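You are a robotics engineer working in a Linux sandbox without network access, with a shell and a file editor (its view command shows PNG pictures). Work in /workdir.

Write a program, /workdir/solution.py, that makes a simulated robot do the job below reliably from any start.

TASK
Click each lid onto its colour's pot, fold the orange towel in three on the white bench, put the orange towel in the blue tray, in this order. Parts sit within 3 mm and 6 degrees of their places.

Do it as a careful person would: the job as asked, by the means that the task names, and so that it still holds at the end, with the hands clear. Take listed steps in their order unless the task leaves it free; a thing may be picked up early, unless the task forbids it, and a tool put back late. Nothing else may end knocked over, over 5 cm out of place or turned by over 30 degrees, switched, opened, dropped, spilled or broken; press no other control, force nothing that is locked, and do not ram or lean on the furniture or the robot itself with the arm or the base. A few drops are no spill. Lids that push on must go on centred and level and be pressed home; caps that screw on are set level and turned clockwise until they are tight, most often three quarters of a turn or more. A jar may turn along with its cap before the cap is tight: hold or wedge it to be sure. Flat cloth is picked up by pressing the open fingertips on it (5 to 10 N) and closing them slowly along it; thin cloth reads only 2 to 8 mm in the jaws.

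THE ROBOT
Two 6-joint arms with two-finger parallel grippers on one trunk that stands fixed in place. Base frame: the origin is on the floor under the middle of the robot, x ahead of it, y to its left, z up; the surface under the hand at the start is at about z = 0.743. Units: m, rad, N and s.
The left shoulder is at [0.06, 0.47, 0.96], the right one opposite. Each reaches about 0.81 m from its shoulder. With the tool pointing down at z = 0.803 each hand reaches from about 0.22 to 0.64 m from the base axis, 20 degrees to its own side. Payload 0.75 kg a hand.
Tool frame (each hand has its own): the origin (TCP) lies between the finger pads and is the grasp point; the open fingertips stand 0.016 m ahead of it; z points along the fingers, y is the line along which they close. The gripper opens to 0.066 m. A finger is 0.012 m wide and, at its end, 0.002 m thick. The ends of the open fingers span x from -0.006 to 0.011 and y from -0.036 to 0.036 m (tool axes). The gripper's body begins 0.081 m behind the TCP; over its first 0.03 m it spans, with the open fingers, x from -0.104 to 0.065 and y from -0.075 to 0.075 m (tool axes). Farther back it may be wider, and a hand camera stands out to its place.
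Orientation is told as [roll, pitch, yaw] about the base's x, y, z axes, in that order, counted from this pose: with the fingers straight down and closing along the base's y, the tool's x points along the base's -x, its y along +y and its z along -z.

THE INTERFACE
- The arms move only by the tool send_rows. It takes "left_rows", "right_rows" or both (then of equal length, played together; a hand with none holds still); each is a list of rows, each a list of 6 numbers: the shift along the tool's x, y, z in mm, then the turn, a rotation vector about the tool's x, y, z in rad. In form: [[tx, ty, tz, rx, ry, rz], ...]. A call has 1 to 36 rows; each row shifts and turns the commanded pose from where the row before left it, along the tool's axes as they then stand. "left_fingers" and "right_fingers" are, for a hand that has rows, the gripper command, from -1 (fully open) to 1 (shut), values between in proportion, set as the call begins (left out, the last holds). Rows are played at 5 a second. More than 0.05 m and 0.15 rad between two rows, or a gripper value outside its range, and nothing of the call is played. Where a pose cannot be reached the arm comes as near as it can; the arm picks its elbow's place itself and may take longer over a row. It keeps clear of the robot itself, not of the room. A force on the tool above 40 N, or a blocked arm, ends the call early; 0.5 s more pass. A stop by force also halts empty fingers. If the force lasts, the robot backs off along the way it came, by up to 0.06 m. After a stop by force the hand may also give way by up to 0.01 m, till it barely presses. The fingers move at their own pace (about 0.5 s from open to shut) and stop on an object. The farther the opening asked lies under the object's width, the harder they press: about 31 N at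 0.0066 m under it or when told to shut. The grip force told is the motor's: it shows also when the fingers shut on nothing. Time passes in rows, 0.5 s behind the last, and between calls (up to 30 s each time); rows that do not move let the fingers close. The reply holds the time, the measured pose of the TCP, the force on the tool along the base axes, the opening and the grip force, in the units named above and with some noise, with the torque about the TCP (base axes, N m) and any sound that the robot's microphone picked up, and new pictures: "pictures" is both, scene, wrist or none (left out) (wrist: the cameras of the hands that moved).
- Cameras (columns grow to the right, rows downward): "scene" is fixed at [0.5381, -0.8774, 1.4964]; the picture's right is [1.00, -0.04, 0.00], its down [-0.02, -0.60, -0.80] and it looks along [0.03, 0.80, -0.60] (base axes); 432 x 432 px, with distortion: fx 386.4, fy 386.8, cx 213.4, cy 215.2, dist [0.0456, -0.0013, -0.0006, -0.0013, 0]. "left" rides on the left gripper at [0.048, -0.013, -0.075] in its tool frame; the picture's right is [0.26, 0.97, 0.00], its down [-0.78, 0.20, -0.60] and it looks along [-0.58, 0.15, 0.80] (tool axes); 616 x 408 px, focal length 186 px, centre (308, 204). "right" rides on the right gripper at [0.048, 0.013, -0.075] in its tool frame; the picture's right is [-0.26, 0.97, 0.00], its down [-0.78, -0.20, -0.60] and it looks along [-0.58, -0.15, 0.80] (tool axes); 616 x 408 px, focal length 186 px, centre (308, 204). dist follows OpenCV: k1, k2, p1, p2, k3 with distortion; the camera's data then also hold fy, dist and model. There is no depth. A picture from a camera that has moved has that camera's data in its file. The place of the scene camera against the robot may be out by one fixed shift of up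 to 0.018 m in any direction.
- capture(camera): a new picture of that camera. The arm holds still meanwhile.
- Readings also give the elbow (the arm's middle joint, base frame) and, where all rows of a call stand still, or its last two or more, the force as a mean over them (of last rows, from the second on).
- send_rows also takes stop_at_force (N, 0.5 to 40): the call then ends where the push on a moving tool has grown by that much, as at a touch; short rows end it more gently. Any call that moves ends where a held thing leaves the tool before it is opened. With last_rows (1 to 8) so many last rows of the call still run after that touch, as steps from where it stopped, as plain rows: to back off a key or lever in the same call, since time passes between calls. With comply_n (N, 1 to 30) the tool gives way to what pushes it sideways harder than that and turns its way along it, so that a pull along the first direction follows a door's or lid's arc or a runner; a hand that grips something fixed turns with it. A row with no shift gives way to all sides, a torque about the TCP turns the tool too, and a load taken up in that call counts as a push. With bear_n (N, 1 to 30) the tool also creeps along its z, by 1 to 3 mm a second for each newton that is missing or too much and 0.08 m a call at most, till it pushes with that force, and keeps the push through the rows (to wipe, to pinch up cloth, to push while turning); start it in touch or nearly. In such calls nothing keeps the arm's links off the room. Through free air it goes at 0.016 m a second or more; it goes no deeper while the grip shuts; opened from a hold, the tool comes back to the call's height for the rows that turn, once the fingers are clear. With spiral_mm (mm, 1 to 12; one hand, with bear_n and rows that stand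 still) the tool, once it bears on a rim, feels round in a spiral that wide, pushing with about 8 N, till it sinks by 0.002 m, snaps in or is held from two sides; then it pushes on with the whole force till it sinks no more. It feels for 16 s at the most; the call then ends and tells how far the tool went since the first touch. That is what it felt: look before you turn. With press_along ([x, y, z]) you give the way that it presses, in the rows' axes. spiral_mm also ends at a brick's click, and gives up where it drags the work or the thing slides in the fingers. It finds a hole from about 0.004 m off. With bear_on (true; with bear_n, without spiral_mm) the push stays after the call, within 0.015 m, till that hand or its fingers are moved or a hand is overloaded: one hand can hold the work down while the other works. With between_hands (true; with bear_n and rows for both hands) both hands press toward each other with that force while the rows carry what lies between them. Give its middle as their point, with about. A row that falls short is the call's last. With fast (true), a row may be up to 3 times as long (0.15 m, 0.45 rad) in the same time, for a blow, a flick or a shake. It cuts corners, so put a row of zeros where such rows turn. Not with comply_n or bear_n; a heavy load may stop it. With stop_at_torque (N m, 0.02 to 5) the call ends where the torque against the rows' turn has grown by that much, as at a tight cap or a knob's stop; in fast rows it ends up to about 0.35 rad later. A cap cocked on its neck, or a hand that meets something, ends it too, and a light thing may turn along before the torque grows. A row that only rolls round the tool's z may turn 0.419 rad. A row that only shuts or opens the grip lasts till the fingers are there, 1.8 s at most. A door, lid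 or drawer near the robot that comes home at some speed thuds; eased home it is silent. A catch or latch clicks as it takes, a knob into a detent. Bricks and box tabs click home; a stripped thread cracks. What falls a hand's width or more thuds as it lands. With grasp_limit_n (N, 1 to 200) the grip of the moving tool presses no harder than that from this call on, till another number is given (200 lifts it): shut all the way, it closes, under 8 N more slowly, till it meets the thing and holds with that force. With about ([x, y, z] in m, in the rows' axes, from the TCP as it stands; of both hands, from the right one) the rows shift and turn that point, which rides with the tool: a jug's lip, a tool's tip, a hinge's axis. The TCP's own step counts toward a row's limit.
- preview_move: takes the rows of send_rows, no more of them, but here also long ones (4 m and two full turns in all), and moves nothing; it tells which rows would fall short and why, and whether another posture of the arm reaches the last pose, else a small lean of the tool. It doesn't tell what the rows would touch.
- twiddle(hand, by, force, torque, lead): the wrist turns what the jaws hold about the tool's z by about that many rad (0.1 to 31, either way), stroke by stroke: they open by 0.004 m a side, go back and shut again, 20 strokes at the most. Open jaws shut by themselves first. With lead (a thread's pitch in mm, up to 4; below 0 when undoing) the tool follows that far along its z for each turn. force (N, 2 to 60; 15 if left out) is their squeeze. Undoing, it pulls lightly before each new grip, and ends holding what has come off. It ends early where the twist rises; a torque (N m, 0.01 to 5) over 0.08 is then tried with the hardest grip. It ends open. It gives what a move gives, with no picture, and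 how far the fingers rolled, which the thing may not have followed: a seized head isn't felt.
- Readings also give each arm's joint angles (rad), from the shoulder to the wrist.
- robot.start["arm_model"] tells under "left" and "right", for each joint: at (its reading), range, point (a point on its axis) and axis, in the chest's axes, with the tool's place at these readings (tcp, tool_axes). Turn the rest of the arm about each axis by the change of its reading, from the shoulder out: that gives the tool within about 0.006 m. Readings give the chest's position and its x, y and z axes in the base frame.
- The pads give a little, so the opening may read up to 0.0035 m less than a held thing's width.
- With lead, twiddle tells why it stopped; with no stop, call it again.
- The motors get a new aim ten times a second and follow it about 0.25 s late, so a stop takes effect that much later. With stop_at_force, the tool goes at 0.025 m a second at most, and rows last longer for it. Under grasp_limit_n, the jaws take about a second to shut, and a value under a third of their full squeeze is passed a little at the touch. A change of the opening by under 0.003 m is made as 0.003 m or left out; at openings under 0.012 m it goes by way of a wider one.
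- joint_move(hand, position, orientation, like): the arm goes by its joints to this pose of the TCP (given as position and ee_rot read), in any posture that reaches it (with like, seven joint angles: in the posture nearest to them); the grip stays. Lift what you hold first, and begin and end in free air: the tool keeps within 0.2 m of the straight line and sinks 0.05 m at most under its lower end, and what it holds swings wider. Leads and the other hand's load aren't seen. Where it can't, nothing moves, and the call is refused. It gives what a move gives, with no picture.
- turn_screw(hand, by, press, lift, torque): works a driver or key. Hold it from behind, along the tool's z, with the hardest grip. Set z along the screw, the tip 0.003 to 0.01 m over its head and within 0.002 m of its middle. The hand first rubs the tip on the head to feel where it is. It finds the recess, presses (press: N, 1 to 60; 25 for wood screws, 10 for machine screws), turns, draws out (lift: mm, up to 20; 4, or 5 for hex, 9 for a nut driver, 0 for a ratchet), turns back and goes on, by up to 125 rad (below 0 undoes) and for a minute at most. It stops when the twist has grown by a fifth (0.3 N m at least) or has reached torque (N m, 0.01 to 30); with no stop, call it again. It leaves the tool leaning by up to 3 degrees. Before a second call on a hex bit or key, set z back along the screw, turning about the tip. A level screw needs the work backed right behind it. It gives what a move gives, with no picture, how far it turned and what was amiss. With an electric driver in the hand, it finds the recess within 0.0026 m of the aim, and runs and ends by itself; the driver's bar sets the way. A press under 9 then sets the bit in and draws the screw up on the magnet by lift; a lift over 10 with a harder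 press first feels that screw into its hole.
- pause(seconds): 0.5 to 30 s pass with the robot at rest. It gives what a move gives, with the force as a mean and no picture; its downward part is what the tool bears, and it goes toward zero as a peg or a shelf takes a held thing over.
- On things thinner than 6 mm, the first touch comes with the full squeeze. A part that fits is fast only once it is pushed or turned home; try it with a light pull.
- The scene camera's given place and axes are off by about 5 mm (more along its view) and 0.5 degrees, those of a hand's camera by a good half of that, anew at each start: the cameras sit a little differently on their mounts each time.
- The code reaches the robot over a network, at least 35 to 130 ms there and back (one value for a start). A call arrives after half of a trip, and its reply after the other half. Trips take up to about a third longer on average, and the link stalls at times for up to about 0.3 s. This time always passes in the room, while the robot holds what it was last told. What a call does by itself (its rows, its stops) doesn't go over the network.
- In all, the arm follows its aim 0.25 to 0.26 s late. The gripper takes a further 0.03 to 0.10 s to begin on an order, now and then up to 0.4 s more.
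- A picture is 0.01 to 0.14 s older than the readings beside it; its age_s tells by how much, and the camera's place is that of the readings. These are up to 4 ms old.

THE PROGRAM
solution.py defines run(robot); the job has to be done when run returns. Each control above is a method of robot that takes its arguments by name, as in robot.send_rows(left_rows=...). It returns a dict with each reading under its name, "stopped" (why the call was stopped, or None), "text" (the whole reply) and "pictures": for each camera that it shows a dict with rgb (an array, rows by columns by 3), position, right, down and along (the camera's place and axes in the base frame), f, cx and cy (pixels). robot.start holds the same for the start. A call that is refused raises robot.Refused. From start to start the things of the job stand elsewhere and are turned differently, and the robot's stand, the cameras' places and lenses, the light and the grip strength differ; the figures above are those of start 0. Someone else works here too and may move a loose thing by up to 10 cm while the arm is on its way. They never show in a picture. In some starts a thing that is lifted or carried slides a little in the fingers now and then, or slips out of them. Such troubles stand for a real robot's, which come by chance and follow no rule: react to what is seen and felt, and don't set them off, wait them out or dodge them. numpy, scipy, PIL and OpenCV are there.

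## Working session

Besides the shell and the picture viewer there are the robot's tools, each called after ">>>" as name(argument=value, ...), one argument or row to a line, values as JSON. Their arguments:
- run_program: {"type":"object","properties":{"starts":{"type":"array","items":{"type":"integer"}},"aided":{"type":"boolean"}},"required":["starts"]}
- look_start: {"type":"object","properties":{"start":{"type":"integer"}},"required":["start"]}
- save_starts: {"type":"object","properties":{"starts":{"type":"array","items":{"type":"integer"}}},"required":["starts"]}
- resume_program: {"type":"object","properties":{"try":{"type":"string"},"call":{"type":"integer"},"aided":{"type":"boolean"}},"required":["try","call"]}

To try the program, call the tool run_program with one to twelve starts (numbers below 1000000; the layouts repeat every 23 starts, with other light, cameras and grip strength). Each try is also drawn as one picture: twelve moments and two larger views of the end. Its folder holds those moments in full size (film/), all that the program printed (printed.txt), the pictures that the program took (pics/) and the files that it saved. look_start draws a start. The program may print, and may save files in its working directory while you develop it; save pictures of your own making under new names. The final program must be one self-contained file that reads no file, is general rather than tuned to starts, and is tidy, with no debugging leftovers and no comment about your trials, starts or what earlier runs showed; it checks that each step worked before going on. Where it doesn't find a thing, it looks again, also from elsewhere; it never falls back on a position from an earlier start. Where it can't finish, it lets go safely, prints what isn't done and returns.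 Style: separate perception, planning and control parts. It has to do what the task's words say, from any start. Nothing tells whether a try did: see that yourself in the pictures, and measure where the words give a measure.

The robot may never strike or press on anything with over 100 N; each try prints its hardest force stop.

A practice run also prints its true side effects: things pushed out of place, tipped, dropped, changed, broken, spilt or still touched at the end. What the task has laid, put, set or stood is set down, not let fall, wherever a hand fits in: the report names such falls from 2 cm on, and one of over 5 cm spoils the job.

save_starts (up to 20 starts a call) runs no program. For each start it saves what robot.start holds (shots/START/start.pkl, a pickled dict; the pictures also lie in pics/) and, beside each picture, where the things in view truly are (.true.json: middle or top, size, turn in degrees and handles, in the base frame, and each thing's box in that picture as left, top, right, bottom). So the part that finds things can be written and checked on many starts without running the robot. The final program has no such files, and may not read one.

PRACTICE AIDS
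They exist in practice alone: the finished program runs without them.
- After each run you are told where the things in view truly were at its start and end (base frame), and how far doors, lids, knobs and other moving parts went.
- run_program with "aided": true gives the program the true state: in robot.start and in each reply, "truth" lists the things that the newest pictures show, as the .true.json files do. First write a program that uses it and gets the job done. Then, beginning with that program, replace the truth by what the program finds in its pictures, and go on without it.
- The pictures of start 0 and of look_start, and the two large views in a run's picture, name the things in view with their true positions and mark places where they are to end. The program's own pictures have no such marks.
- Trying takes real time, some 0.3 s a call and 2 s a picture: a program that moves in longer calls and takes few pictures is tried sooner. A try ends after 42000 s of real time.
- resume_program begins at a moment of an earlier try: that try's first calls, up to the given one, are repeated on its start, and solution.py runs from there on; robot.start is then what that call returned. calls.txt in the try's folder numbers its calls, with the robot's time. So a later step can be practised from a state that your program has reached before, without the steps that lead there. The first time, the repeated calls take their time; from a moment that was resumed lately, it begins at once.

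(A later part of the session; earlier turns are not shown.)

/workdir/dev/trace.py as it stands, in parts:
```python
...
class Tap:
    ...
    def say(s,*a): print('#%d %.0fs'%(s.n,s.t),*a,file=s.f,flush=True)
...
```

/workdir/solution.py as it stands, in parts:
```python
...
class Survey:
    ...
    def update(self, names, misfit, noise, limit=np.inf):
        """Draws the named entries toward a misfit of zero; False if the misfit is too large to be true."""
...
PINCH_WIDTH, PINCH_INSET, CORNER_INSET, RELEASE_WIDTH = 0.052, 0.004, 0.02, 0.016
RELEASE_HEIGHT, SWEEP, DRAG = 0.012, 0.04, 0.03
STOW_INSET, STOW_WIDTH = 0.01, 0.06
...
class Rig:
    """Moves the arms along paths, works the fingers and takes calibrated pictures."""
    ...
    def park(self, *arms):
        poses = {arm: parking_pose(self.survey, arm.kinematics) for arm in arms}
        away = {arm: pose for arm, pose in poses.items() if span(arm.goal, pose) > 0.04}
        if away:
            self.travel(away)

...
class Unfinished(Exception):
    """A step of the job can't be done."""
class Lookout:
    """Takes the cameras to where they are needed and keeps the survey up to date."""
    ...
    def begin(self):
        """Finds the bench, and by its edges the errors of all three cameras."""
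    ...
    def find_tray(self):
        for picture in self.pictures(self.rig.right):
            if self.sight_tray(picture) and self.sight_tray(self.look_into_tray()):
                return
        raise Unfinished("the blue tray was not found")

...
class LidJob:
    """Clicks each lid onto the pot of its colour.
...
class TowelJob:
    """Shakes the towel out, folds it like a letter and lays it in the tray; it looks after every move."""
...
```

```bash
cd /workdir && cat src/60_control.py src/65_lookout.py src/55_planning.py
```

```text
# ======================================================================================
# Control: the two soft arms
# ======================================================================================

LONGEST_ROW = 0.049
FULL_OPENING = 0.066


class Arm:
    """One arm: its readings, its last goal and command, and what has been learnt about its errors.

    The joints sag and stick, so a command has to lead the goal by an amount that depends on the posture and
    on the way each joint is turning. `errors` tell how the true pose differs from the read one.
    """

    SAG = np.array([0.0, 0.042, 0.028, 0.06, 0.06, 0.0])
    STICK = np.array([0.003, 0.0, 0.002, 0.002, 0.003, 0.002])
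    STICK_UNDER_LOAD = np.array([0.0, 0.03, 0.027, 0.0, 0.0, 0.0])
    STIFFNESS = np.array([200.0, 265.0, 227.0, 25.0, 55.0, 25.0])

    def __init__(self, name, start):
        self.name = name
        self.kinematics = Kinematics(1 if name == "left" else -1, start["arm_model"][name], start["chest position"])
        self.errors = np.zeros(9)
        self.sense = np.zeros(6)
        self.trim = np.zeros(6)
        self.push = np.zeros(3)
        self.shut, self.load = False, None
        self.read(start)
        self.goal = self.pose
        self.command = Pose(*self.kinematics.forward(self.joints + 0.7 * self.lead(self.joints)))
        self.lens = mounted_picture(Picture(start["pictures"][name]), self.reading, self.opening)

    def read(self, reply):
        axes = Rotation.from_euler("xyz", reply[self.name + "_ee_rot"]).as_matrix() @ FINGERS_DOWN
        self.reading = Pose(np.array(reply[self.name + "_position"]), axes)
        self.wrist_flipped = reply[self.name + "_joint angles"][5] < 0
        self.force = np.array(reply.get(self.name + "_mean force", reply[self.name + "_force"]))
        self.opening = reply[self.name + "_opening"]

    @property
    def pose(self):
        """Where the tool truly is, as far as the calibration tells."""
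        return self.kinematics.true_pose(self.reading, self.errors)

    @property
    def joints(self):
        return self.kinematics.inverse(*self.pose)

    @property
    def tip(self):
        return self.pose.place(FINGERTIP)

    @property
    def holds_lid(self):
        return 0.042 < self.opening < 0.056 and self.shut

    @property
    def holds_cloth(self):
        return self.opening > 0.0006 and self.shut

    def recalibrate(self, errors):
        reading = self.kinematics.reading_at(self.kinematics.inverse(*self.goal), self.errors)
        self.goal, self.errors = self.kinematics.true_pose(reading, errors), errors

    def lead(self, joints):
        axes, points, tcp, tool = self.kinematics.frames(joints)
        lever = -np.cross(axes, points[3] + tool @ [0.02, 0, 0.07] - points)[:, 2]
        stick = self.sense * (self.STICK + self.STICK_UNDER_LOAD * np.abs(lever))
        press = np.cross(axes, tcp + tool @ FINGERTIP - points) @ self.push / self.STIFFNESS
        return stick - self.SAG * lever + press + self.trim

    def row_to(self, goal):
        """The row that takes the command on to where it holds the tool at the next goal."""
        joints = self.kinematics.inverse(*goal)
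        self.sense = np.clip(self.sense + wrap(joints - self.kinematics.inverse(*self.goal)) / 0.0008, -1, 1)
        wanted = self.kinematics.reading_at(self.kinematics.within_reach(joints + self.lead(joints)), self.errors)
        command = self.command.toward(wanted, min(1.0, LONGEST_ROW / span(self.command, wanted)))
        step = self.command.relative(command)
        self.goal, self.command = goal, command
        return [float(v) for v in np.r_[1000 * step.position, turn_vector(step.axes)]]

    def resync(self):
        """In free air, after the robot has shifted the command by itself: the command is what holds the arm here."""
        self.goal = self.pose
        self.command = self.kinematics.reading_at(self.joints + self.lead(self.joints), self.errors)

    def learn(self):
        """After a move through free air: a part of what each joint fell short is added to its lead."""
        short = wrap(self.kinematics.within_reach(self.kinematics.inverse(*self.goal)) - self.joints)
        if np.abs(short).max() > 0.04:
            self.resync()
        else:
            self.trim = np.clip(0.9 * self.trim + 0.45 * np.clip(short, -0.012, 0.012), -0.015, 0.015)
            self.sense = np.clip(self.sense + short * (self.STICK_UNDER_LOAD == 0) / 0.005, -1, 1)


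class Rig:
    """Moves the arms along paths, works the fingers and takes calibrated pictures."""

    def __init__(self, robot):
        self.robot = robot
        self.left, self.right = Arm("left", robot.start), Arm("right", robot.start)
        self.arms = (self.left, self.right)
        self.survey = Survey()
        for arm in self.arms:
            self.survey.add_arm(arm.name, arm.kinematics)
        self.scene_white = None
        self.clicks = 0

    def other(self, arm):
        return self.right if arm is self.left else self.left

    def move(self, paths, speed=0.19, opening=None, rest=0, free=True, **options):
        """Takes each arm through its poses, all in step and easing in and out. False if it was stopped."""
        goals = timed_goals({arm: [arm.goal] + list(poses) for arm, poses in paths.items()}, speed)
        if opening is not None:
            for arm in paths:
                options[arm.name + "_fingers"], arm.shut = 1 - 2 * opening / FULL_OPENING, opening == 0
        count = len(next(iter(goals.values())))
        for first in range(0, count + rest, 36):
            steps = np.minimum(np.arange(first, min(first + 36, count + rest)), count - 1)
            rows = {arm.name + "_rows": [arm.row_to(poses[k]) for k in steps] for arm, poses in goals.items()}
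            reply = self.robot.send_rows(**rows, **options)
            self.clicks += reply["text"].count("snap")
            for arm in self.arms:
                arm.read(reply)
            if reply["stopped"]:
                for arm in paths:
                    arm.goal, arm.command = arm.pose, arm.reading
                return False
            if "out of reach" in reply["text"]:
                for arm in paths:
                    arm.resync()
                return False
        if free:
            for arm in paths:
                arm.learn()
        return True

    def go(self, arm, *poses, **options):
        return self.move({arm: poses}, **options)

    def settle(self, arm, goal, tolerance=0.001):
        """Comes down on a pose in free air by ever shorter steps, till the hand is in line with it."""
        sideways = unit(np.cross(UP, goal.position - arm.kinematics.shoulder))
        for height in (0.014, 0.005, 0.002, 0.001, 0.0, 0.0):
            self.go(arm, goal.raised(height))
            if height < 0.003 and abs((arm.pose.position - goal.position) @ sideways) < tolerance:
                break

    def grip(self, arms, opening, rest=1, **options):
        return self.move({arm: [arm.goal] for arm in arms}, opening=opening, rest=rest, free=False, **options)

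    def travel(self, goals, height=0.1, **options):
        """Takes hands to their goals by way of a height above the bench that clears all that lies there."""
        floor = self.survey.bench_z + height
        for arm in goals:
            if arm.wrist_flipped:
                self.unflip(arm)
        return self.move({arm: swing(arm.kinematics, arm.goal, goal, floor) for arm, goal in goals.items()}, **options)

    def park(self, *arms):
        poses = {arm: parking_pose(self.survey, arm.kinematics) for arm in arms}
        away = {arm: pose for arm, pose in poses.items() if span(arm.goal, pose) > 0.04}
        if away:
            self.travel(away)

    def unflip(self, arm):
        """Brings a wrist that has gone through its straight posture back to the usual one."""
        self.go(arm, arm.pose.raised(max(self.survey.bench_z + 0.18 - arm.tip[2], 0)))
        tool = parking_pose(self.survey, arm.kinematics)
        try:
            arm.read(self.robot.joint_move(
                hand=arm.name, position=tool.position.tolist(), like=np.insert(arm.kinematics.inverse(*tool), 2, 0).tolist(),
                orientation=Rotation.from_matrix(tool.axes @ FINGERS_DOWN).as_euler("xyz").tolist()))
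        except self.robot.Refused:
            return
        arm.resync()

    def scene_picture(self):
        picture = Picture(self.robot.capture(camera="scene")["pictures"]["scene"], self.scene_white)
        self.scene_white = picture.white if self.scene_white is None else self.scene_white
        told = Pose(picture.position, picture.axes)
        picture.camera = "scene"
        picture.mounting = lambda error: Pose(told.position + error[:3], turn(error[3:]) @ told.axes)
        self.survey.aim(picture)
        return picture

    def hand_picture(self, arm):
        picture = Picture(self.robot.capture(camera=arm.name)["pictures"][arm.name], arm.lens.white)
        picture.camera, reading = arm.name, arm.reading
        picture.mounting = lambda errors: arm.kinematics.true_pose(reading, errors).carry(arm.lens)
        self.survey.aim(picture)
        return picture.hiding(finger_mask(picture, arm.pose, arm.opening))

    def sight(self, name, picture, fit):
        """Hands a fit to the survey, and what it teaches about the joints to the arms."""
        if fit:
            self.survey.sight(name, picture, fit, loose=name != "bench")
            for arm in self.arms:
                arm.recalibrate(self.survey[arm.name])
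        return fit


def timed_goals(paths, speed):
    """Samples paths with equally many poses at five goals a second, with a gentle start and end."""
    lengths = np.max([[span(a, b) for a, b in zip(poses, poses[1:])] for poses in paths.values()], axis=0)
    marks = np.r_[0, np.cumsum(lengths)]
    for count in itertools.count(1):
        k = np.arange(count)
        steps = np.minimum(np.minimum(0.015 * (k + 1), 0.003 * 2.6 ** np.minimum(k[::-1], 9)), speed / 5)
        if steps.sum() >= marks[-1]:
            break
    where = np.interp(np.cumsum(steps) / steps.sum() * marks[-1], marks, np.arange(len(marks)))
    legs = np.minimum(where.astype(int), len(lengths) - 1)
    return {arm: [poses[k].toward(poses[k + 1], w - k) for k, w in zip(legs, where)] for arm, poses in paths.items()}


# ======================================================================================
# Control: looking about
# ======================================================================================

class Unfinished(Exception):
    """A step of the job can't be done."""


class Lookout:
    """Takes the cameras to where they are needed and keeps the survey up to date."""

    def __init__(self, rig):
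        self.rig, self.survey = rig, rig.survey

    def begin(self):
        """Finds the bench, and by its edges the errors of all three cameras."""
        self.look(doubt=0.04)
        self.rig.park(*self.rig.arms)
        for arm in self.rig.arms:
            self.look(arm, doubt=0.07)
        if "bench" not in self.survey:
            raise Unfinished("the white bench was not found")

    def look(self, arm=None, doubt=0.025):
        picture = self.rig.hand_picture(arm) if arm else self.rig.scene_picture()
        if arm and arm.holds_lid:
            picture = picture.hiding(lid_mask(picture, arm.pose.carry(arm.load), 0.004))
        guess = self.survey.pose("bench") if "bench" in self.survey else spot_bench(picture)
        self.rig.sight("bench", picture, guess and fit_bench(picture, guess, doubt))
        return picture

    def look_at(self, arm, points):
        """Takes a hand to where its camera sees all the points, and looks."""
        lens = arm.lens.hiding(lid_mask(arm.lens, arm.load, 0.004)) if arm.holds_lid else arm.lens
        self.rig.travel({arm: plan_view(self.survey, arm.kinematics, lens, points)},
                        opening=None if arm.holds_lid else FULL_OPENING)
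        return self.look(arm)

    def look_around(self, arm, place, radius):
        return self.look_at(arm, at_height(place, self.survey.bench_z) + circle(radius, 24)[0])

    def pictures(self, arm):
        """Pictures for a search: from the cameras where they are, then from elsewhere with one hand."""
        for camera in (arm, None, self.rig.other(arm)):
            yield self.look(camera)
        for ahead, aside in ((0.3, -0.3), (0.33, 0.05), (0.6, 0.0), (0.58, -0.3), (0.4, 0.25)):
            yield self.look_around(arm, arm.kinematics.shoulder + [ahead, aside * arm.kinematics.side, 0], 0.15)
        yield self.look()

    def find_tray(self):
        for picture in self.pictures(self.rig.right):
            if self.sight_tray(picture) and self.sight_tray(self.look_into_tray()):
                return
        raise Unfinished("the blue tray was not found")

    def look_into_tray(self):
        return self.look_at(self.rig.right, self.survey.pose("tray").place(rectangle(TRAY_HALF + 0.02, 6, 0)[0]))

    def sight_tray(self, picture):
        guess = spot_tray(picture, self.survey.bench_z)
        return self.rig.sight("tray", picture, guess and fit_tray(picture, guess, 0.03))


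# ======================================================================================
# Planning: where a hand can go
# ======================================================================================

FINGERTIP = np.array([0.004, 0.0, 0.016])
HAND_OUTLINE = np.array([(x, side * y, z) for side in (1, -1) for x, y, z in (
    (0.03, 0.075, -0.07), (-0.03, 0.075, -0.07), (0.03, 0.075, -0.111), (-0.03, 0.075, -0.111),
    (-0.104, 0.025, -0.1), (-0.11, 0.025, -0.13), (0.065, 0.025, -0.072), (0.04, 0.045, -0.22), (-0.04, 0.045, -0.22))])
FINGER_OUTLINE = np.array([(0.003 + x * (0.004 + 0.28 * back), y * (0.002 + 0.33 * back), 0.016 - back)
                           for back in np.linspace(0, 0.07, 8) for x in (-1, 1) for y in (-1, 1)])
HAND_BALLS = np.array([(0, 0, -0.02, 0.04), (0, 0.045, -0.085, 0.038), (0, -0.045, -0.085, 0.038), (0, 0, -0.14, 0.042),
                       (-0.078, 0, -0.11, 0.036), (0.045, 0, -0.08, 0.026)])
OBSTACLES = (("tray", TRAY_HALF, TRAY_HEIGHT), ("block", BLOCK_HALF, SEATED_LID_TOP))
STAND_FRONT, STAND_TOP = 0.18, 0.835


def cheapest(options):
    """Of pairs of cost and choice, the one that costs least."""
    return min(options, key=lambda option: option[0], default=(np.inf, None))


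def tool_pose(tip, yaw, tilt, spin=0.0):
    """The fingertips at a point and pointing forward along a heading by `tilt`; `spin` turns the jaws."""
    axes = turn_z(yaw) @ turn_y(-tilt) @ turn_z(spin) @ FINGERS_DOWN
    return Pose(np.asarray(tip, float) - axes @ FINGERTIP, axes)


def level_axes(tool):
    """Level axes that head the way the tool does."""
    return turn_z(heading(np.cross(tool.axes[:, 1], UP)))


def parking_pose(survey, kinematics):
    return tool_pose(at_height(kinematics.shoulder + [0.28, 0, 0], survey.bench_z + 0.22), 0.0, 0.0)


def clearance(survey, points):
    """How far points stay from the bench, from what may stand beyond its far edges, from the robot's own stand,
    and from tray and block."""
    on_bench = survey.pose("bench").local(points)
    gaps = [BENCH_HALF[0] - on_bench[:, 0], BENCH_HALF[1] - np.abs(on_bench[:, 1]), on_bench[:, 2],
            np.maximum(points[:, 0] - STAND_FRONT, points[:, 2] - STAND_TOP)]
    for name, half, height in OBSTACLES:
        if name in survey:
            gaps.append(np.maximum(outside(survey.pose(name), half, points), on_bench[:, 2] - height))
    return float(np.min(gaps))


def finger_clearance(survey, tool, opening):
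    """How far the fingers stay from the block and from the tray's wall, on whichever side of it they are."""
    points = tool.place(FINGER_OUTLINE + np.sign(FINGER_OUTLINE) * [0, opening / 2, 0])
    gaps = [np.inf]
    for name, half, height in OBSTACLES:
        if name in survey:
            beside = outside(survey.pose(name), half, points)
            beside = -beside - 2 * TRAY_FOOT_INSET if name == "tray" and beside[0] < 0 else beside
            gaps.append(np.maximum(beside, points[:, 2] - survey.bench_z - height).min())
    return float(min(gaps))


def strain(survey, kinematics, tool, lift=0.0):
    """Zero where the hand fits and the arm reaches, also when raised by `lift`; more the worse it is."""
    effort = max(kinematics.effort(tool.raised(height)) for height in {0.0, lift})
    return effort + 200 * max(0.008 - clearance(survey, tool.place(HAND_OUTLINE)), 0)


def easiest_yaw(survey, kinematics, tip, tilt, tipped=0.0, hindrance=lambda tool: 0.0):
    """The cost and the pose of the best heading for a tilt at a point, where the hand may tip farther."""
    def cost(off):
        tools = [tool_pose(tip, outward + off, tilt + more) for more in sorted({0.0, tipped})]
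        return max(strain(survey, kinematics, tool, 0.03) for tool in tools) + 0.3 * abs(off) + hindrance(tools[0]), tools[0]
    outward = heading(tip - kinematics.shoulder)
    return cheapest(map(cost, np.radians(np.arange(-90, 91, 15))))


def plan_tilt(survey, kinematics, tips, tipped=0.0):
    """The one tilt that suits the arm best at all the points; at the last the hand may tip farther."""
    def cost(tilt):
        return abs(tilt - 0.07) + sum(easiest_yaw(survey, kinematics, tip, tilt, tipped * (tip is tips[-1]))[0]
                                      for tip in tips)
    return min(np.radians(np.arange(0, 53, 4)), key=cost)


def plan_push(survey, kinematics, tips):
    """Poses that take the fingertips, pointing forward, from one place to another."""
    options = [[tool_pose(tip, heading(tips[1] - tips[0]), tilt) for tip in tips] for tilt in np.radians(np.arange(20, 41, 4))]
    return min(options, key=lambda tools: sum(strain(survey, kinematics, tool) for tool in tools))


def plan_view(survey, kinematics, lens, points):
    """A near and steep pose that has all the points in sight; `lens` is the hand's picture in the tool frame."""
    target = points.mean(0)
    outward = heading(target - kinematics.shoulder)
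    options = []
    for tilt, off in itertools.product(np.radians(np.arange(0, 57, 4)), np.radians(np.arange(-60, 61, 15))):
        axes = tool_pose(target, outward + off, tilt).axes
        reach, ahead = (grid.ravel() for grid in np.meshgrid(np.arange(0.24, 0.65, 0.04), np.arange(0, 0.45, 0.07)))
        sights = unit(np.column_stack([-ahead, 0 * ahead, 1 + 0 * ahead]))
        eyes = target - reach[:, None] * sights @ axes.T
        places = eyes - axes @ lens.position
        coarseness = np.sum((points - eyes[:, None]) ** 2, -1).max(1) / (eyes - target)[:, 2]
        costs = 20 * np.mean(~lens.sees((points - places[:, None]) @ axes), 1) + 3 * coarseness + 0.1 * abs(off)
        options += [(cost, Pose(place, axes)) for cost, place in zip(costs, places)]
    best = (np.inf, None)
    for cost, tool in sorted(options, key=lambda option: option[0]):
        if cost < best[0]:
            best = cheapest([best, (cost + strain(survey, kinematics, tool), tool)])
    return best[1]


def swing(kinematics, start, goal, floor):
    """Poses that lead from one to another by even turns of the joints, with the fingertips above a floor."""
    def aloft(pose):
        return pose.raised(max(floor - pose.place(FINGERTIP)[2], 0))
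    ends = [kinematics.within_reach(kinematics.inverse(*aloft(pose))) for pose in (start, goal)]
    return [aloft(Pose(*kinematics.forward(q))) for q in np.linspace(*ends, 7)] + [goal]
```

```bash
cd /workdir && cat dev/trace.py dev/tw.py dev/tw2.py dev/ed.py
```

```text
# ---- development only ----
import pickle
np.set_printoptions(suppress=True,precision=4,linewidth=200)
class Tap:
    "records calls; TAP.say writes to log.txt"
    def __init__(s,robot):
        s.r=robot; s.start=robot.start; s.Refused=robot.Refused; s.last=robot.start; s.n=0; s.f=open('log.txt','w'); s.data=[]; s.t=0; s.pk=open('data.pkl','wb')
        globals()['TAP']=s
    def __getattr__(s,k):
        def call(**kw):
            r=getattr(s.r,k)(**kw); s.n+=1; s.last=r; s.t=r.get('time',s.t)
            if r['stopped']: s.say('STOPPED',r['stopped'])
            for l in r['text'].split('\n'):
                if not l.startswith(('left_','right_','time','chest','left joints','right joints','taken','stopped','stops so far')): s.say('TEXT',l[:200])
            return r
        return call
    def say(s,*a): print('#%d %.0fs'%(s.n,s.t),*a,file=s.f,flush=True)
    def keep(s,**kw): pickle.dump(dict(kw,n=s.n),s.pk); s.pk.flush()
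    def T(s,n):
        o={}
        for t in s.last.get('truth',[]):
            if t['name']==n:o.update(t)
        return o
def picdata(P): return dict(rgb=P.rgb.astype(np.uint8),position=P.position,right=P.axes[:,0],down=P.axes[:,1],along=P.axes[:,2],f=P.focal[0],fy=P.focal[1],cx=P.centre[0]+.5,cy=P.centre[1]+.5,dist=P.dist,white=P.white,hidden=np.packbits(P.hidden>0))
_hp=Rig.hand_picture;_sp=Rig.scene_picture
def hp(s,arm):
    P=_hp(s,arm); TAP.keep(kind='pic',cam=arm.name,pic=picdata(P),joints=arm.joints,pose=tuple(arm.pose),opening=arm.opening,truth=TAP.last.get('truth')); return P
def sp(s):
    P=_sp(s); TAP.keep(kind='pic',cam='scene',pic=picdata(P),truth=TAP.last.get('truth')); return P
Rig.hand_picture=hp;Rig.scene_picture=sp
def brief(x):
    if isinstance(x,Fit): return 'Fit%s %s %s'%(x.position.round(4),np.degrees(turn_vector(x.axes)).round(1),x.support)
    if isinstance(x,Pose): return 'Pose%s'%x.position.round(3)
    if isinstance(x,Arm): return x.name
    if isinstance(x,Picture): return 'pic:'+str(x.camera)
    if isinstance(x,np.ndarray): return str(x.round(3).tolist()) if x.size<13 else 'arr%s'%(x.shape,)
    if isinstance(x,(float,np.floating)): return '%.3f'%x
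    if isinstance(x,(list,tuple)): return '('+', '.join(map(brief,x[:8]))+')'
    if isinstance(x,dict): return '{'+', '.join(brief(k)+':'+brief(v) for k,v in x.items())+'}'
    if hasattr(x,'__dataclass_fields__'): return type(x).__name__+brief(list(vars(x).values()))
    return str(x)[:40]
def spy(owner,*names,pre=True):
    for n in names:
        f=globals()[n] if owner is None else getattr(owner,n)
        def g(*a,_f=f,_n=n,**k):
            if pre: TAP.say('>',_n,*[brief(x) for x in a[(owner is not None):]])
            r=_f(*a,**k)
            if r is not None or not pre: TAP.say('<',_n,brief(r))
            return r
        if owner is None: globals()[n]=g
        else: setattr(owner,n,g)
import os
START=int(os.getcwd().split('start')[-1].split('_')[0]) if 'start' in os.getcwd() else 0
def _plain(v):
    if isinstance(v,Picture): return ('Picture',{k:x for k,x in vars(v).items() if k!='mounting'})
    return ('Pose',v.position,v.axes) if isinstance(v,Pose) else v
def _rich(v):
    if isinstance(v,tuple) and v[0]=='Pose': return Pose(*v[1:])
    if isinstance(v,tuple) and v[0]=='Picture':
        p=Picture.__new__(Picture);vars(p).update(v[1]);return p
    return v
def checkpoint(rig,tag):
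    st=dict(survey=vars(rig.survey),white=rig.scene_white,arms=[{k:_plain(v) for k,v in vars(a).items() if k!='kinematics'} for a in rig.arms],start={k:v for k,v in TAP.start.items() if k!='pictures'})
    pickle.dump(st,open('state%d.pkl'%TAP.n,'wb'));TAP.say('CHECKPOINT',tag)
def restore(robot,path):
    st=pickle.load(open(path,'rb'));robot.start=st['start'];robot.n=int(path.split('state')[-1][:-4]);rig=Rig(robot);vars(rig.survey).update(st['survey']);rig.scene_white=st['white']
    for a,d in zip(rig.arms,st['arms']): vars(a).update({k:_rich(v) for k,v in d.items()})
    return rig
"tw.py run cell cols [starts]: top views of every towel look"
from lib import *
run,size,cols=sys.argv[1],int(sys.argv[2]),int(sys.argv[3]);ims=[];sel=[a for a in sys.argv[4:] if a.isdigit()];ops=[a for a in sys.argv[4:] if not a.isdigit()]
for d in sorted(glob.glob('../runs/%s_start*'%run),key=lambda d:int(d.split('start')[1].split('_')[0])):
    s=d.split('start')[1].split('_')[0]
    if sel and s not in sel: continue
    for e in load(d):
        if e['kind']=='towel':
            half=.2 if not ops else .17;k=size/2/half;c=e['centre'];g=(np.stack(np.meshgrid(*[np.arange(size)]*2),-1)/k+c-half-e['low'])/e['cell']
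            im=np.ascontiguousarray(sample(e['colour'],g)[...,::-1]);px=lambda p:tuple(((np.asarray(p)[:2]-c+half)*k).round().astype(int).tolist())
            for p in e['C']: cv2.circle(im,px(p),1,(255,0,0),-1)
            cv2.rectangle(im,(0,0),(size,11),(0,0,0),-1);sh=e['sheet']
            cv2.putText(im,'%s#%d %s %dx%d r%d'%(s,e['n'],e['op'][:2],sh['length']*1000,sh['width']*1000,e['rag']*1000),(1,9),0,.33,(0,255,255) if e['op']=='start' else (255,255,255))
            if not ops or e['op'] in ops: ims.append(im)
        if e['kind']=='pinch' and not ops:
            for t in e['tools']: cv2.line(im,*[px(Pose(*t).place(FINGERTIP+[0,y*e['width']/2,0])) for y in(-1,1)],(0,150,0))
sheet_of(ims,cols)
import sys
src=open('tw.py').read().replace("if not ops or e['op'] in ops:","if e['folds']>0 and e['rag']<.035:");exec(src)
def sub(f,a,b,n=1):
    f='/workdir/src/'+f if not f.startswith('/') else f
    import glob; f=glob.glob(f+'*')[0]
    s=open(f).read(); assert s.count(a)>=1 and (n==0 or s.count(a)==n),(f,a[:60],s.count(a)); open(f,'w').write(s.replace(a,b))
def cut(f,a,b,new):
    "replace from marker a up to (not including) marker b"
    import glob; f=glob.glob('/workdir/src/'+f+'*')[0]
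    s=open(f).read(); i=s.index(a); j=s.index(b,i+1) if b else len(s); open(f,'w').write(s[:i]+new+s[j:])
```

```bash
cd /workdir && cat > dev/exp10.py <<'E'
_v=dict(PINCH_WIDTH=[.052,.06,.066],PINCH_INSET=[.002,.007],RELEASE_WIDTH=[.012,.025,.04],RELEASE_HEIGHT=[.007,.012],SWEEP=[.025,.05],PRESS=[5,8])
VARY.update(spread=_v,shift=_v,fold=_v,stow=dict(STOW_INSET=[.003,.012,.022],RELEASE_WIDTH=[.012,.025,.04],RELEASE_HEIGHT=[.012],SWEEP=[.04],PRESS=[5,8]))
def run(robot):
    robot=Tap(robot); rig=Rig(robot); lo=Lookout(rig); lo.begin(); lo.find_tray()
    try: LidJob(lo).run()
    except Unfinished as e: print(e)
    count=[0];f=TowelJob.find
    def find(s):
        t=f(s);count[0]+=1
        if count[0]>13: raise Unfinished('budget')
        return t
    TowelJob.find=find
    while count[0]<10:
        try: TowelJob(lo).run();print('done at',count[0]);TAP.say('DONE')
        except Unfinished as e: print(e);break
    rig.park(*rig.arms)
E
cat src/*.py dev/trace.py dev/towel_trace.py dev/exp10.py > solution.py && python -c "import solution" && echo ok
```

```text
ok
```

>>> run_program(
  starts=[0,1,3,4,9,10,12,15,18,20,21,22],
  aided=true,
)

```text
start 0: the program ran to its end; ended at 590 s after 307 calls; force stops 0; side effects: none; picture: runs/019_start0/film.png
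truly, at the start (base frame, m): paint pot block middle [0.593, 0.523, 0.77], turned -75.0 degrees; purple pot lid middle [0.416, 0.462, 0.751], turned -50.0 degrees; green pot lid middle [0.327, 0.465, 0.751], turned -26.0 degrees; yellow pot lid middle [0.294, 0.317, 0.751], turned -70.0 degrees; red pot lid middle [0.44, 0.262, 0.751], turned -49.0 degrees; blue pot lid middle [0.326, 0.645, 0.751], turned -100.0 degrees; orange towel middle [0.41, 0.078, 0.764], its own corners [[0.346, 0.13, 0.744], [0.428, 0.164, 0.769], [0.502, 0.103, 0.744], [0.349, -0.019, 0.744]], 22% lying open; white bench top [0.574, 0.157, 0.743], turned -89.0 degrees; blue tray top [0.46, -0.215, 0.747], turned -89.0 degrees; blue tray middle [0.46, -0.215, 0.76], turned -89.0 degrees
truly, at the end (base frame, m): paint pot block middle [0.593, 0.523, 0.77], turned -75.0 degrees; purple pot lid middle [0.631, 0.59, 0.792], turned -41.0 degrees; green pot lid middle [0.66, 0.484, 0.792], turned -24.0 degrees; yellow pot lid middle [0.525, 0.561, 0.792], turned -26.0 degrees; red pot lid middle [0.554, 0.455, 0.792], turned -24.0 degrees; blue pot lid middle [0.593, 0.523, 0.792], turned -128.0 degrees; orange towel middle [0.482, -0.22, 0.756], its own corners [[0.329, -0.21, 0.755], [0.595, -0.17, 0.753], [0.632, -0.261, 0.752], [0.35, -0.27, 0.776]], 33% lying open; white bench top [0.574, 0.157, 0.743], turned -89.0 degrees; blue tray top [0.46, -0.224, 0.747], turned -88.0 degrees; blue tray middle [0.46, -0.224, 0.76], turned -88.0 degrees
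done at 11

start 1: the program ran to its end; ended at 749 s after 370 calls; force stops 0; side effects: none; picture: runs/019_start1/film.png
truly, at the start (base frame, m): paint pot block middle [0.583, 0.497, 0.757], turned 120.0 degrees; purple pot lid middle [0.535, 0.299, 0.738], turned -33.0 degrees; green pot lid middle [0.413, 0.479, 0.738], turned 127.0 degrees; yellow pot lid middle [0.374, 0.105, 0.738], turned 80.0 degrees; red pot lid middle [0.375, 0.264, 0.738], turned 160.0 degrees; blue pot lid middle [0.318, 0.378, 0.738], turned 107.0 degrees; orange towel middle [0.507, 0.033, 0.75], its own corners [[0.406, 0.058, 0.731], [0.479, 0.111, 0.758], [0.579, 0.072, 0.731], [0.485, -0.117, 0.732]], 25% lying open; white bench top [0.602, 0.08, 0.73], turned -88.0 degrees; blue tray top [0.494, -0.294, 0.734], turned -88.0 degrees; blue tray middle [0.494, -0.294, 0.748], turned -88.0 degrees
truly, at the end (base frame, m): paint pot block middle [0.587, 0.497, 0.757], turned 120.0 degrees; purple pot lid middle [0.567, 0.422, 0.779], turned -20.0 degrees; green pot lid middle [0.512, 0.517, 0.779], turned 122.0 degrees; yellow pot lid middle [0.663, 0.477, 0.779], turned 129.0 degrees; red pot lid middle [0.608, 0.572, 0.779], turned -157.0 degrees; blue pot lid middle [0.587, 0.497, 0.779], turned 128.0 degrees; orange towel middle [0.505, -0.022, 0.736], its own corners [[0.281, 0.046, 0.732], [0.404, -0.13, 0.74], [0.618, -0.057, 0.735], [0.638, 0.137, 0.737]], 73% lying open; white bench top [0.602, 0.08, 0.73], turned -88.0 degrees; blue tray top [0.494, -0.294, 0.734], turned -88.0 degrees; blue tray middle [0.494, -0.294, 0.748], turned -88.0 degrees
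budget

start 3: the program ran to its end; ended at 726 s after 373 calls; force stops 0; side effects: none; picture: runs/019_start3/film.png
truly, at the start (base frame, m): paint pot block middle [0.644, 0.385, 0.776], turned -5.0 degrees; purple pot lid middle [0.312, 0.243, 0.757], turned 24.0 degrees; green pot lid middle [0.449, 0.458, 0.757], turned 62.0 degrees; yellow pot lid middle [0.355, 0.417, 0.757], turned -38.0 degrees; red pot lid middle [0.467, 0.259, 0.757], turned 123.0 degrees; blue pot lid middle [0.371, 0.56, 0.757], turned -52.0 degrees; orange towel middle [0.475, 0.085, 0.768], its own corners [[0.387, 0.092, 0.75], [0.488, 0.17, 0.785], [0.559, 0.129, 0.75], [0.499, -0.05, 0.751]], 28% lying open; white bench top [0.573, 0.055, 0.749], turned -91.0 degrees; blue tray top [0.449, -0.314, 0.753], turned -91.0 degrees; blue tray middle [0.449, -0.314, 0.766], turned -91.0 degrees
truly, at the end (base frame, m): paint pot block middle [0.646, 0.384, 0.776], turned -4.0 degrees; purple pot lid middle [0.594, 0.442, 0.798], turned 64.0 degrees; green pot lid middle [0.704, 0.435, 0.798], turned 106.0 degrees; yellow pot lid middle [0.587, 0.333, 0.798], turned -12.0 degrees; red pot lid middle [0.697, 0.326, 0.798], turned 166.0 degrees; blue pot lid middle [0.646, 0.384, 0.798], turned -77.0 degrees; orange towel middle [0.45, 0.014, 0.753], its own corners [[0.321, -0.137, 0.753], [0.316, 0.152, 0.75], [0.448, 0.156, 0.77], [0.435, -0.108, 0.752]], 61% lying open; white bench top [0.573, 0.055, 0.749], turned -91.0 degrees; blue tray top [0.449, -0.314, 0.753], turned -91.0 degrees; blue tray middle [0.449, -0.314, 0.766], turned -91.0 degrees
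done at 7
budget

start 4: the program ran to its end; ended at 745 s after 369 calls; force stops 0; side effects: none; picture: runs/019_start4/film.png
truly, at the start (base frame, m): paint pot block middle [0.74, 0.383, 0.768], turned 101.0 degrees; purple pot lid middle [0.364, 0.132, 0.749], turned 177.0 degrees; green pot lid middle [0.468, 0.438, 0.749], turned -175.0 degrees; yellow pot lid middle [0.578, 0.199, 0.749], turned -101.0 degrees; red pot lid middle [0.462, 0.213, 0.749], turned -174.0 degrees; blue pot lid middle [0.475, 0.345, 0.749], turned -57.0 degrees; orange towel middle [0.525, -0.005, 0.761], its own corners [[0.447, 0.044, 0.742], [0.526, 0.08, 0.77], [0.601, 0.005, 0.742], [0.458, -0.093, 0.753]], 25% lying open; white bench top [0.595, 0.03, 0.741], turned -94.0 degrees; blue tray top [0.451, -0.331, 0.745], turned -94.0 degrees; blue tray middle [0.451, -0.331, 0.759], turned -94.0 degrees
truly, at the end (base frame, m): paint pot block middle [0.749, 0.385, 0.768], turned 103.0 degrees; purple pot lid middle [0.708, 0.319, 0.79], turned -114.0 degrees; green pot lid middle [0.683, 0.426, 0.79], turned -172.0 degrees; yellow pot lid middle [0.815, 0.344, 0.79], turned -81.0 degrees; red pot lid middle [0.79, 0.451, 0.79], turned -139.0 degrees; blue pot lid middle [0.749, 0.385, 0.79], turned -45.0 degrees; orange towel middle [0.475, -0.011, 0.745], its own corners [[0.388, -0.151, 0.742], [0.355, 0.108, 0.751], [0.474, 0.138, 0.751], [0.477, -0.114, 0.773]], 58% lying open; white bench top [0.595, 0.03, 0.741], turned -94.0 degrees; blue tray top [0.451, -0.331, 0.745], turned -94.0 degrees; blue tray middle [0.451, -0.331, 0.759], turned -94.0 degrees
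done at 9
budget

start 9: the program ran to its end; ended at 756 s after 379 calls; force stops 0; side effects: none; picture: runs/019_start9/film.png
truly, at the start (base frame, m): paint pot block middle [0.591, 0.356, 0.765], turned 152.0 degrees; purple pot lid middle [0.445, 0.219, 0.746], turned -93.0 degrees; green pot lid middle [0.351, 0.441, 0.746], turned -81.0 degrees; yellow pot lid middle [0.369, 0.253, 0.746], turned 21.0 degrees; red pot lid middle [0.532, 0.171, 0.746], turned 166.0 degrees; blue pot lid middle [0.371, 0.123, 0.746], turned -160.0 degrees; orange towel middle [0.491, -0.066, 0.758], its own corners [[0.405, 0.013, 0.745], [0.567, 0.009, 0.739], [0.574, -0.083, 0.739], [0.412, -0.197, 0.74]], 28% lying open; white bench top [0.573, -0.026, 0.738], turned -96.0 degrees; blue tray top [0.415, -0.381, 0.742], turned -96.0 degrees; blue tray middle [0.415, -0.381, 0.756], turned -96.0 degrees
truly, at the end (base frame, m): paint pot block middle [0.6, 0.355, 0.765], turned 153.0 degrees; purple pot lid middle [0.623, 0.281, 0.787], turned -80.0 degrees; green pot lid middle [0.525, 0.331, 0.787], turned -93.0 degrees; yellow pot lid middle [0.674, 0.378, 0.787], turned 48.0 degrees; red pot lid middle [0.576, 0.429, 0.787], turned -166.0 degrees; blue pot lid middle [0.6, 0.355, 0.787], turned -111.0 degrees; orange towel middle [0.478, -0.015, 0.743], its own corners [[0.472, -0.253, 0.745], [0.431, -0.095, 0.739], [0.553, 0.214, 0.763], [0.336, 0.073, 0.739]], 59% lying open; white bench top [0.573, -0.026, 0.738], turned -96.0 degrees; blue tray top [0.414, -0.383, 0.742], turned -96.0 degrees; blue tray middle [0.414, -0.383, 0.756], turned -96.0 degrees
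budget

start 10: the program ran to its end; ended at 763 s after 382 calls; force stops 0; side effects: none; picture: runs/019_start10/film.png
truly, at the start (base frame, m): paint pot block middle [0.61, 0.273, 0.767], turned -174.0 degrees; purple pot lid middle [0.315, 0.451, 0.748], turned 136.0 degrees; green pot lid middle [0.437, 0.494, 0.748], turned -144.0 degrees; yellow pot lid middle [0.318, 0.134, 0.748], turned -15.0 degrees; red pot lid middle [0.41, 0.238, 0.748], turned 157.0 degrees; blue pot lid middle [0.291, 0.295, 0.748], turned 137.0 degrees; orange towel middle [0.462, -0.019, 0.76], its own corners [[0.37, -0.014, 0.741], [0.481, 0.078, 0.741], [0.536, 0.016, 0.741], [0.443, -0.166, 0.743]], 28% lying open; white bench top [0.571, 0.039, 0.74], turned -92.0 degrees; blue tray top [0.435, -0.326, 0.744], turned -92.0 degrees; blue tray middle [0.435, -0.326, 0.758], turned -92.0 degrees
truly, at the end (base frame, m): paint pot block middle [0.623, 0.27, 0.767], turned -175.0 degrees; purple pot lid middle [0.682, 0.219, 0.789], turned 161.0 degrees; green pot lid middle [0.572, 0.21, 0.789], turned 177.0 degrees; yellow pot lid middle [0.673, 0.329, 0.789], turned 23.0 degrees; red pot lid middle [0.563, 0.32, 0.789], turned 171.0 degrees; blue pot lid middle [0.623, 0.27, 0.789], turned 151.0 degrees; orange towel middle [0.38, 0.001, 0.753], its own corners [[0.321, -0.046, 0.741], [0.371, 0.197, 0.741], [0.436, 0.069, 0.748], [0.381, -0.162, 0.749]], 35% lying open; white bench top [0.571, 0.039, 0.74], turned -92.0 degrees; blue tray top [0.435, -0.326, 0.744], turned -92.0 degrees; blue tray middle [0.435, -0.326, 0.758], turned -92.0 degrees
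budget

start 12: the program ran to its end; ended at 695 s after 378 calls; force stops 3, the hardest at 49 N; side effects: none; picture: runs/019_start12/film.png
truly, at the start (base frame, m): paint pot block middle [0.594, 0.399, 0.775], turned 12.0 degrees; purple pot lid middle [0.427, 0.217, 0.756], turned 35.0 degrees; green pot lid middle [0.416, 0.434, 0.756], turned 65.0 degrees; yellow pot lid middle [0.4, 0.015, 0.756], turned 119.0 degrees; red pot lid middle [0.633, 0.181, 0.756], turned 166.0 degrees; blue pot lid middle [0.428, 0.342, 0.756], turned 90.0 degrees; orange towel middle [0.593, -0.079, 0.769], its own corners [[0.531, -0.017, 0.749], [0.617, 0.007, 0.776], [0.669, -0.109, 0.749], [0.535, -0.177, 0.772]], 23% lying open; white bench top [0.663, -0.021, 0.748], turned -95.0 degrees; blue tray top [0.513, -0.38, 0.752], turned -95.0 degrees; blue tray middle [0.513, -0.38, 0.765], turned -95.0 degrees
truly, at the end (base frame, m): paint pot block middle [0.599, 0.398, 0.775], turned 12.0 degrees; purple pot lid middle [0.533, 0.44, 0.797], turned 67.0 degrees; green pot lid middle [0.641, 0.464, 0.797], turned 75.0 degrees; yellow pot lid middle [0.556, 0.333, 0.797], turned 173.0 degrees; red pot lid middle [0.664, 0.356, 0.797], turned 178.0 degrees; blue pot lid middle [0.599, 0.398, 0.797], turned 100.0 degrees; orange towel middle [0.486, -0.025, 0.77], its own corners [[0.591, 0.066, 0.758], [0.559, -0.036, 0.749], [0.504, -0.062, 0.749], [0.412, -0.063, 0.749]], 17% lying open; white bench top [0.663, -0.021, 0.748], turned -95.0 degrees; blue tray top [0.521, -0.374, 0.752], turned -96.0 degrees; blue tray middle [0.521, -0.374, 0.765], turned -96.0 degrees
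budget

start 15: the program ran to its end; ended at 834 s after 429 calls; force stops 0; side effects: none; picture: runs/019_start15/film.png
truly, at the start (base frame, m): paint pot block middle [0.657, 0.445, 0.762], turned -88.0 degrees; purple pot lid middle [0.557, 0.283, 0.743], turned 43.0 degrees; green pot lid middle [0.521, 0.55, 0.743], turned -170.0 degrees; yellow pot lid middle [0.612, 0.194, 0.743], turned -163.0 degrees; red pot lid middle [0.412, 0.204, 0.743], turned 180.0 degrees; blue pot lid middle [0.369, 0.639, 0.743], turned -126.0 degrees; orange towel middle [0.471, 0.035, 0.754], its own corners [[0.375, 0.087, 0.748], [0.536, 0.104, 0.735], [0.551, 0.035, 0.735], [0.406, -0.088, 0.737]], 28% lying open; white bench top [0.592, 0.067, 0.735], turned -96.0 degrees; blue tray top [0.437, -0.29, 0.739], turned -96.0 degrees; blue tray middle [0.437, -0.29, 0.752], turned -96.0 degrees
truly, at the end (base frame, m): paint pot block middle [0.665, 0.446, 0.762], turned -89.0 degrees; purple pot lid middle [0.719, 0.502, 0.784], turned 68.0 degrees; green pot lid middle [0.72, 0.392, 0.784], turned 141.0 degrees; yellow pot lid middle [0.609, 0.501, 0.784], turned -134.0 degrees; blue pot lid middle [0.665, 0.446, 0.784], turned 127.0 degrees; orange towel middle [0.461, 0.038, 0.739], its own corners [[0.434, -0.094, 0.738], [0.468, 0.18, 0.739], [0.338, 0.185, 0.739], [0.322, -0.083, 0.735]], 59% lying open; white bench top [0.592, 0.067, 0.735], turned -96.0 degrees; blue tray top [0.437, -0.29, 0.739], turned -96.0 degrees; blue tray middle [0.437, -0.29, 0.752], turned -96.0 degrees
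these lids are not clicked on: red
budget

start 18: the program ran to its end; ended at 764 s after 367 calls; force stops 0; side effects: none; picture: runs/019_start18/film.png
truly, at the start (base frame, m): paint pot block middle [0.67, 0.473, 0.773], turned -179.0 degrees; purple pot lid middle [0.464, 0.325, 0.754], turned 98.0 degrees; green pot lid middle [0.66, 0.163, 0.754], turned 22.0 degrees; yellow pot lid middle [0.459, 0.241, 0.754], turned -47.0 degrees; red pot lid middle [0.321, 0.252, 0.754], turned 161.0 degrees; blue pot lid middle [0.419, 0.451, 0.754], turned 166.0 degrees; orange towel middle [0.569, 0.026, 0.765], its own corners [[0.481, 0.084, 0.748], [0.629, 0.106, 0.746], [0.648, 0.028, 0.746], [0.503, -0.104, 0.748]], 28% lying open; blue tray top [0.46, -0.304, 0.75], turned -96.0 degrees; blue tray middle [0.46, -0.304, 0.763], turned -96.0 degrees
truly, at the end (base frame, m): paint pot block middle [0.677, 0.474, 0.773], turned 179.0 degrees; purple pot lid middle [0.73, 0.418, 0.795], turned 157.0 degrees; green pot lid middle [0.62, 0.421, 0.795], turned 13.0 degrees; yellow pot lid middle [0.733, 0.528, 0.795], turned 33.0 degrees; red pot lid middle [0.623, 0.531, 0.795], turned -154.0 degrees; blue pot lid middle [0.677, 0.474, 0.795], turned 169.0 degrees; orange towel middle [0.356, -0.443, 0.766], its own corners [[0.278, -0.512, 0.746], [0.457, -0.354, 0.775], [0.406, -0.339, 0.753], [0.334, -0.526, 0.754]], 23% lying open; white bench top [0.617, 0.052, 0.746], turned -96.0 degrees; blue tray top [0.459, -0.304, 0.75], turned -96.0 degrees; blue tray middle [0.459, -0.304, 0.763], turned -96.0 degrees
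budget

start 20: the program ran to its end; ended at 786 s after 400 calls; force stops 0; side effects: none; picture: runs/019_start20/film.png
truly, at the start (base frame, m): paint pot block middle [0.645, 0.388, 0.776], turned -6.0 degrees; purple pot lid middle [0.294, 0.403, 0.757], turned -120.0 degrees; green pot lid middle [0.351, 0.296, 0.757], turned -63.0 degrees; yellow pot lid middle [0.286, 0.191, 0.757], turned 69.0 degrees; red pot lid middle [0.497, 0.164, 0.757], turned 40.0 degrees; blue pot lid middle [0.448, 0.502, 0.757], turned -178.0 degrees; orange towel middle [0.409, 0.006, 0.767], its own corners [[0.313, 0.03, 0.749], [0.443, 0.102, 0.749], [0.494, 0.029, 0.749], [0.366, -0.137, 0.751]], 29% lying open; white bench top [0.568, 0.061, 0.749], turned -91.0 degrees; blue tray top [0.444, -0.307, 0.753], turned -91.0 degrees; blue tray middle [0.444, -0.307, 0.766], turned -91.0 degrees
truly, at the end (base frame, m): paint pot block middle [0.649, 0.387, 0.776], turned -5.0 degrees; purple pot lid middle [0.6, 0.447, 0.798], turned -125.0 degrees; green pot lid middle [0.709, 0.437, 0.798], turned 5.0 degrees; yellow pot lid middle [0.589, 0.337, 0.798], turned 110.0 degrees; red pot lid middle [0.699, 0.327, 0.798], turned 65.0 degrees; blue pot lid middle [0.649, 0.387, 0.798], turned 171.0 degrees; orange towel middle [0.468, -0.313, 0.762], its own corners [[0.594, -0.361, 0.753], [0.35, -0.364, 0.776], [0.326, -0.301, 0.753], [0.568, -0.297, 0.754]], 30% lying open; white bench top [0.568, 0.061, 0.749], turned -91.0 degrees; blue tray top [0.444, -0.307, 0.753], turned -91.0 degrees; blue tray middle [0.444, -0.307, 0.766], turned -91.0 degrees
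budget

start 21: the program ran to its end; ended at 164 s after 167 calls; force stops 0; side effects: none; picture: runs/019_start21/film.png
truly, at the start (base frame, m): paint pot block middle [0.472, 0.354, 0.774], turned 14.0 degrees; purple pot lid middle [0.289, 0.206, 0.755], turned 35.0 degrees; green pot lid middle [0.395, 0.54, 0.755], turned 0.0 degrees; yellow pot lid middle [0.332, 0.079, 0.755], turned 151.0 degrees; red pot lid middle [0.556, 0.105, 0.755], turned 86.0 degrees; blue pot lid middle [0.303, 0.348, 0.755], turned -86.0 degrees; orange towel middle [0.484, 0.031, 0.766], its own corners [[0.389, 0.053, 0.748], [0.529, 0.119, 0.748], [0.569, 0.04, 0.748], [0.459, -0.105, 0.752]], 28% lying open; white bench top [0.581, 0.003, 0.747], turned -93.0 degrees; blue tray top [0.442, -0.36, 0.751], turned -93.0 degrees; blue tray middle [0.442, -0.36, 0.765], turned -93.0 degrees
truly, at the end (base frame, m): paint pot block middle [0.472, 0.354, 0.774], turned 14.0 degrees; purple pot lid middle [0.405, 0.394, 0.796], turned 47.0 degrees; green pot lid middle [0.395, 0.54, 0.755], turned 0.0 degrees; yellow pot lid middle [0.332, 0.079, 0.755], turned 151.0 degrees; red pot lid middle [0.556, 0.105, 0.755], turned 86.0 degrees; blue pot lid middle [0.303, 0.348, 0.755], turned -86.0 degrees; orange towel middle [0.484, 0.031, 0.766], its own corners [[0.389, 0.053, 0.748], [0.529, 0.119, 0.748], [0.569, 0.04, 0.748], [0.459, -0.105, 0.752]], 28% lying open; white bench top [0.581, 0.003, 0.747], turned -93.0 degrees; blue tray top [0.442, -0.36, 0.751], turned -93.0 degrees; blue tray middle [0.442, -0.36, 0.765], turned -93.0 degrees
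the pots were not found
the orange towel was not found

start 22: the program ran to its end; ended at 666 s after 375 calls; force stops 0; side effects: none; picture: runs/019_start22/film.png
truly, at the start (base frame, m): paint pot block middle [0.526, 0.763, 0.775], turned 160.0 degrees; purple pot lid middle [0.262, 0.604, 0.756], turned -96.0 degrees; green pot lid middle [0.304, 0.9, 0.756], turned 125.0 degrees; yellow pot lid middle [0.334, 0.625, 0.756], turned -86.0 degrees; red pot lid middle [0.533, 0.561, 0.756], turned 170.0 degrees; blue pot lid middle [0.327, 0.807, 0.756], turned -20.0 degrees; orange towel middle [0.497, 0.308, 0.768], its own corners [[0.411, 0.38, 0.749], [0.558, 0.379, 0.749], [0.567, 0.301, 0.749], [0.437, 0.186, 0.749]], 26% lying open; white bench top [0.547, 0.371, 0.748], turned -88.0 degrees; blue tray top [0.44, -0.002, 0.752], turned -88.0 degrees; blue tray middle [0.44, -0.002, 0.766], turned -88.0 degrees
truly, at the end (base frame, m): paint pot block middle [0.528, 0.764, 0.775], turned 159.0 degrees; purple pot lid middle [0.559, 0.693, 0.797], turned -106.0 degrees; green pot lid middle [0.457, 0.733, 0.797], turned 36.0 degrees; yellow pot lid middle [0.599, 0.796, 0.797], turned -25.0 degrees; red pot lid middle [0.496, 0.835, 0.797], turned -161.0 degrees; blue pot lid middle [0.528, 0.764, 0.797], turned -41.0 degrees; orange towel middle [0.323, 0.408, 0.755], its own corners [[0.386, 0.429, 0.761], [0.33, 0.614, 0.75], [0.279, 0.284, 0.749], [0.31, 0.213, 0.749]], 64% lying open; white bench top [0.547, 0.371, 0.748], turned -88.0 degrees; blue tray top [0.442, -0.006, 0.752], turned -88.0 degrees; yellow t-shirt middle [0.51, -0.734, 0.75], its own corners (two of the hem, then the upper outer ends)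 [[0.273, -0.576, 0.75], [0.284, -0.909, 0.75], [0.633, -0.983, 0.751], [0.617, -0.478, 0.751]], the middle of its top edge [0.713, -0.728, 0.75], 100% lying open
budget
```

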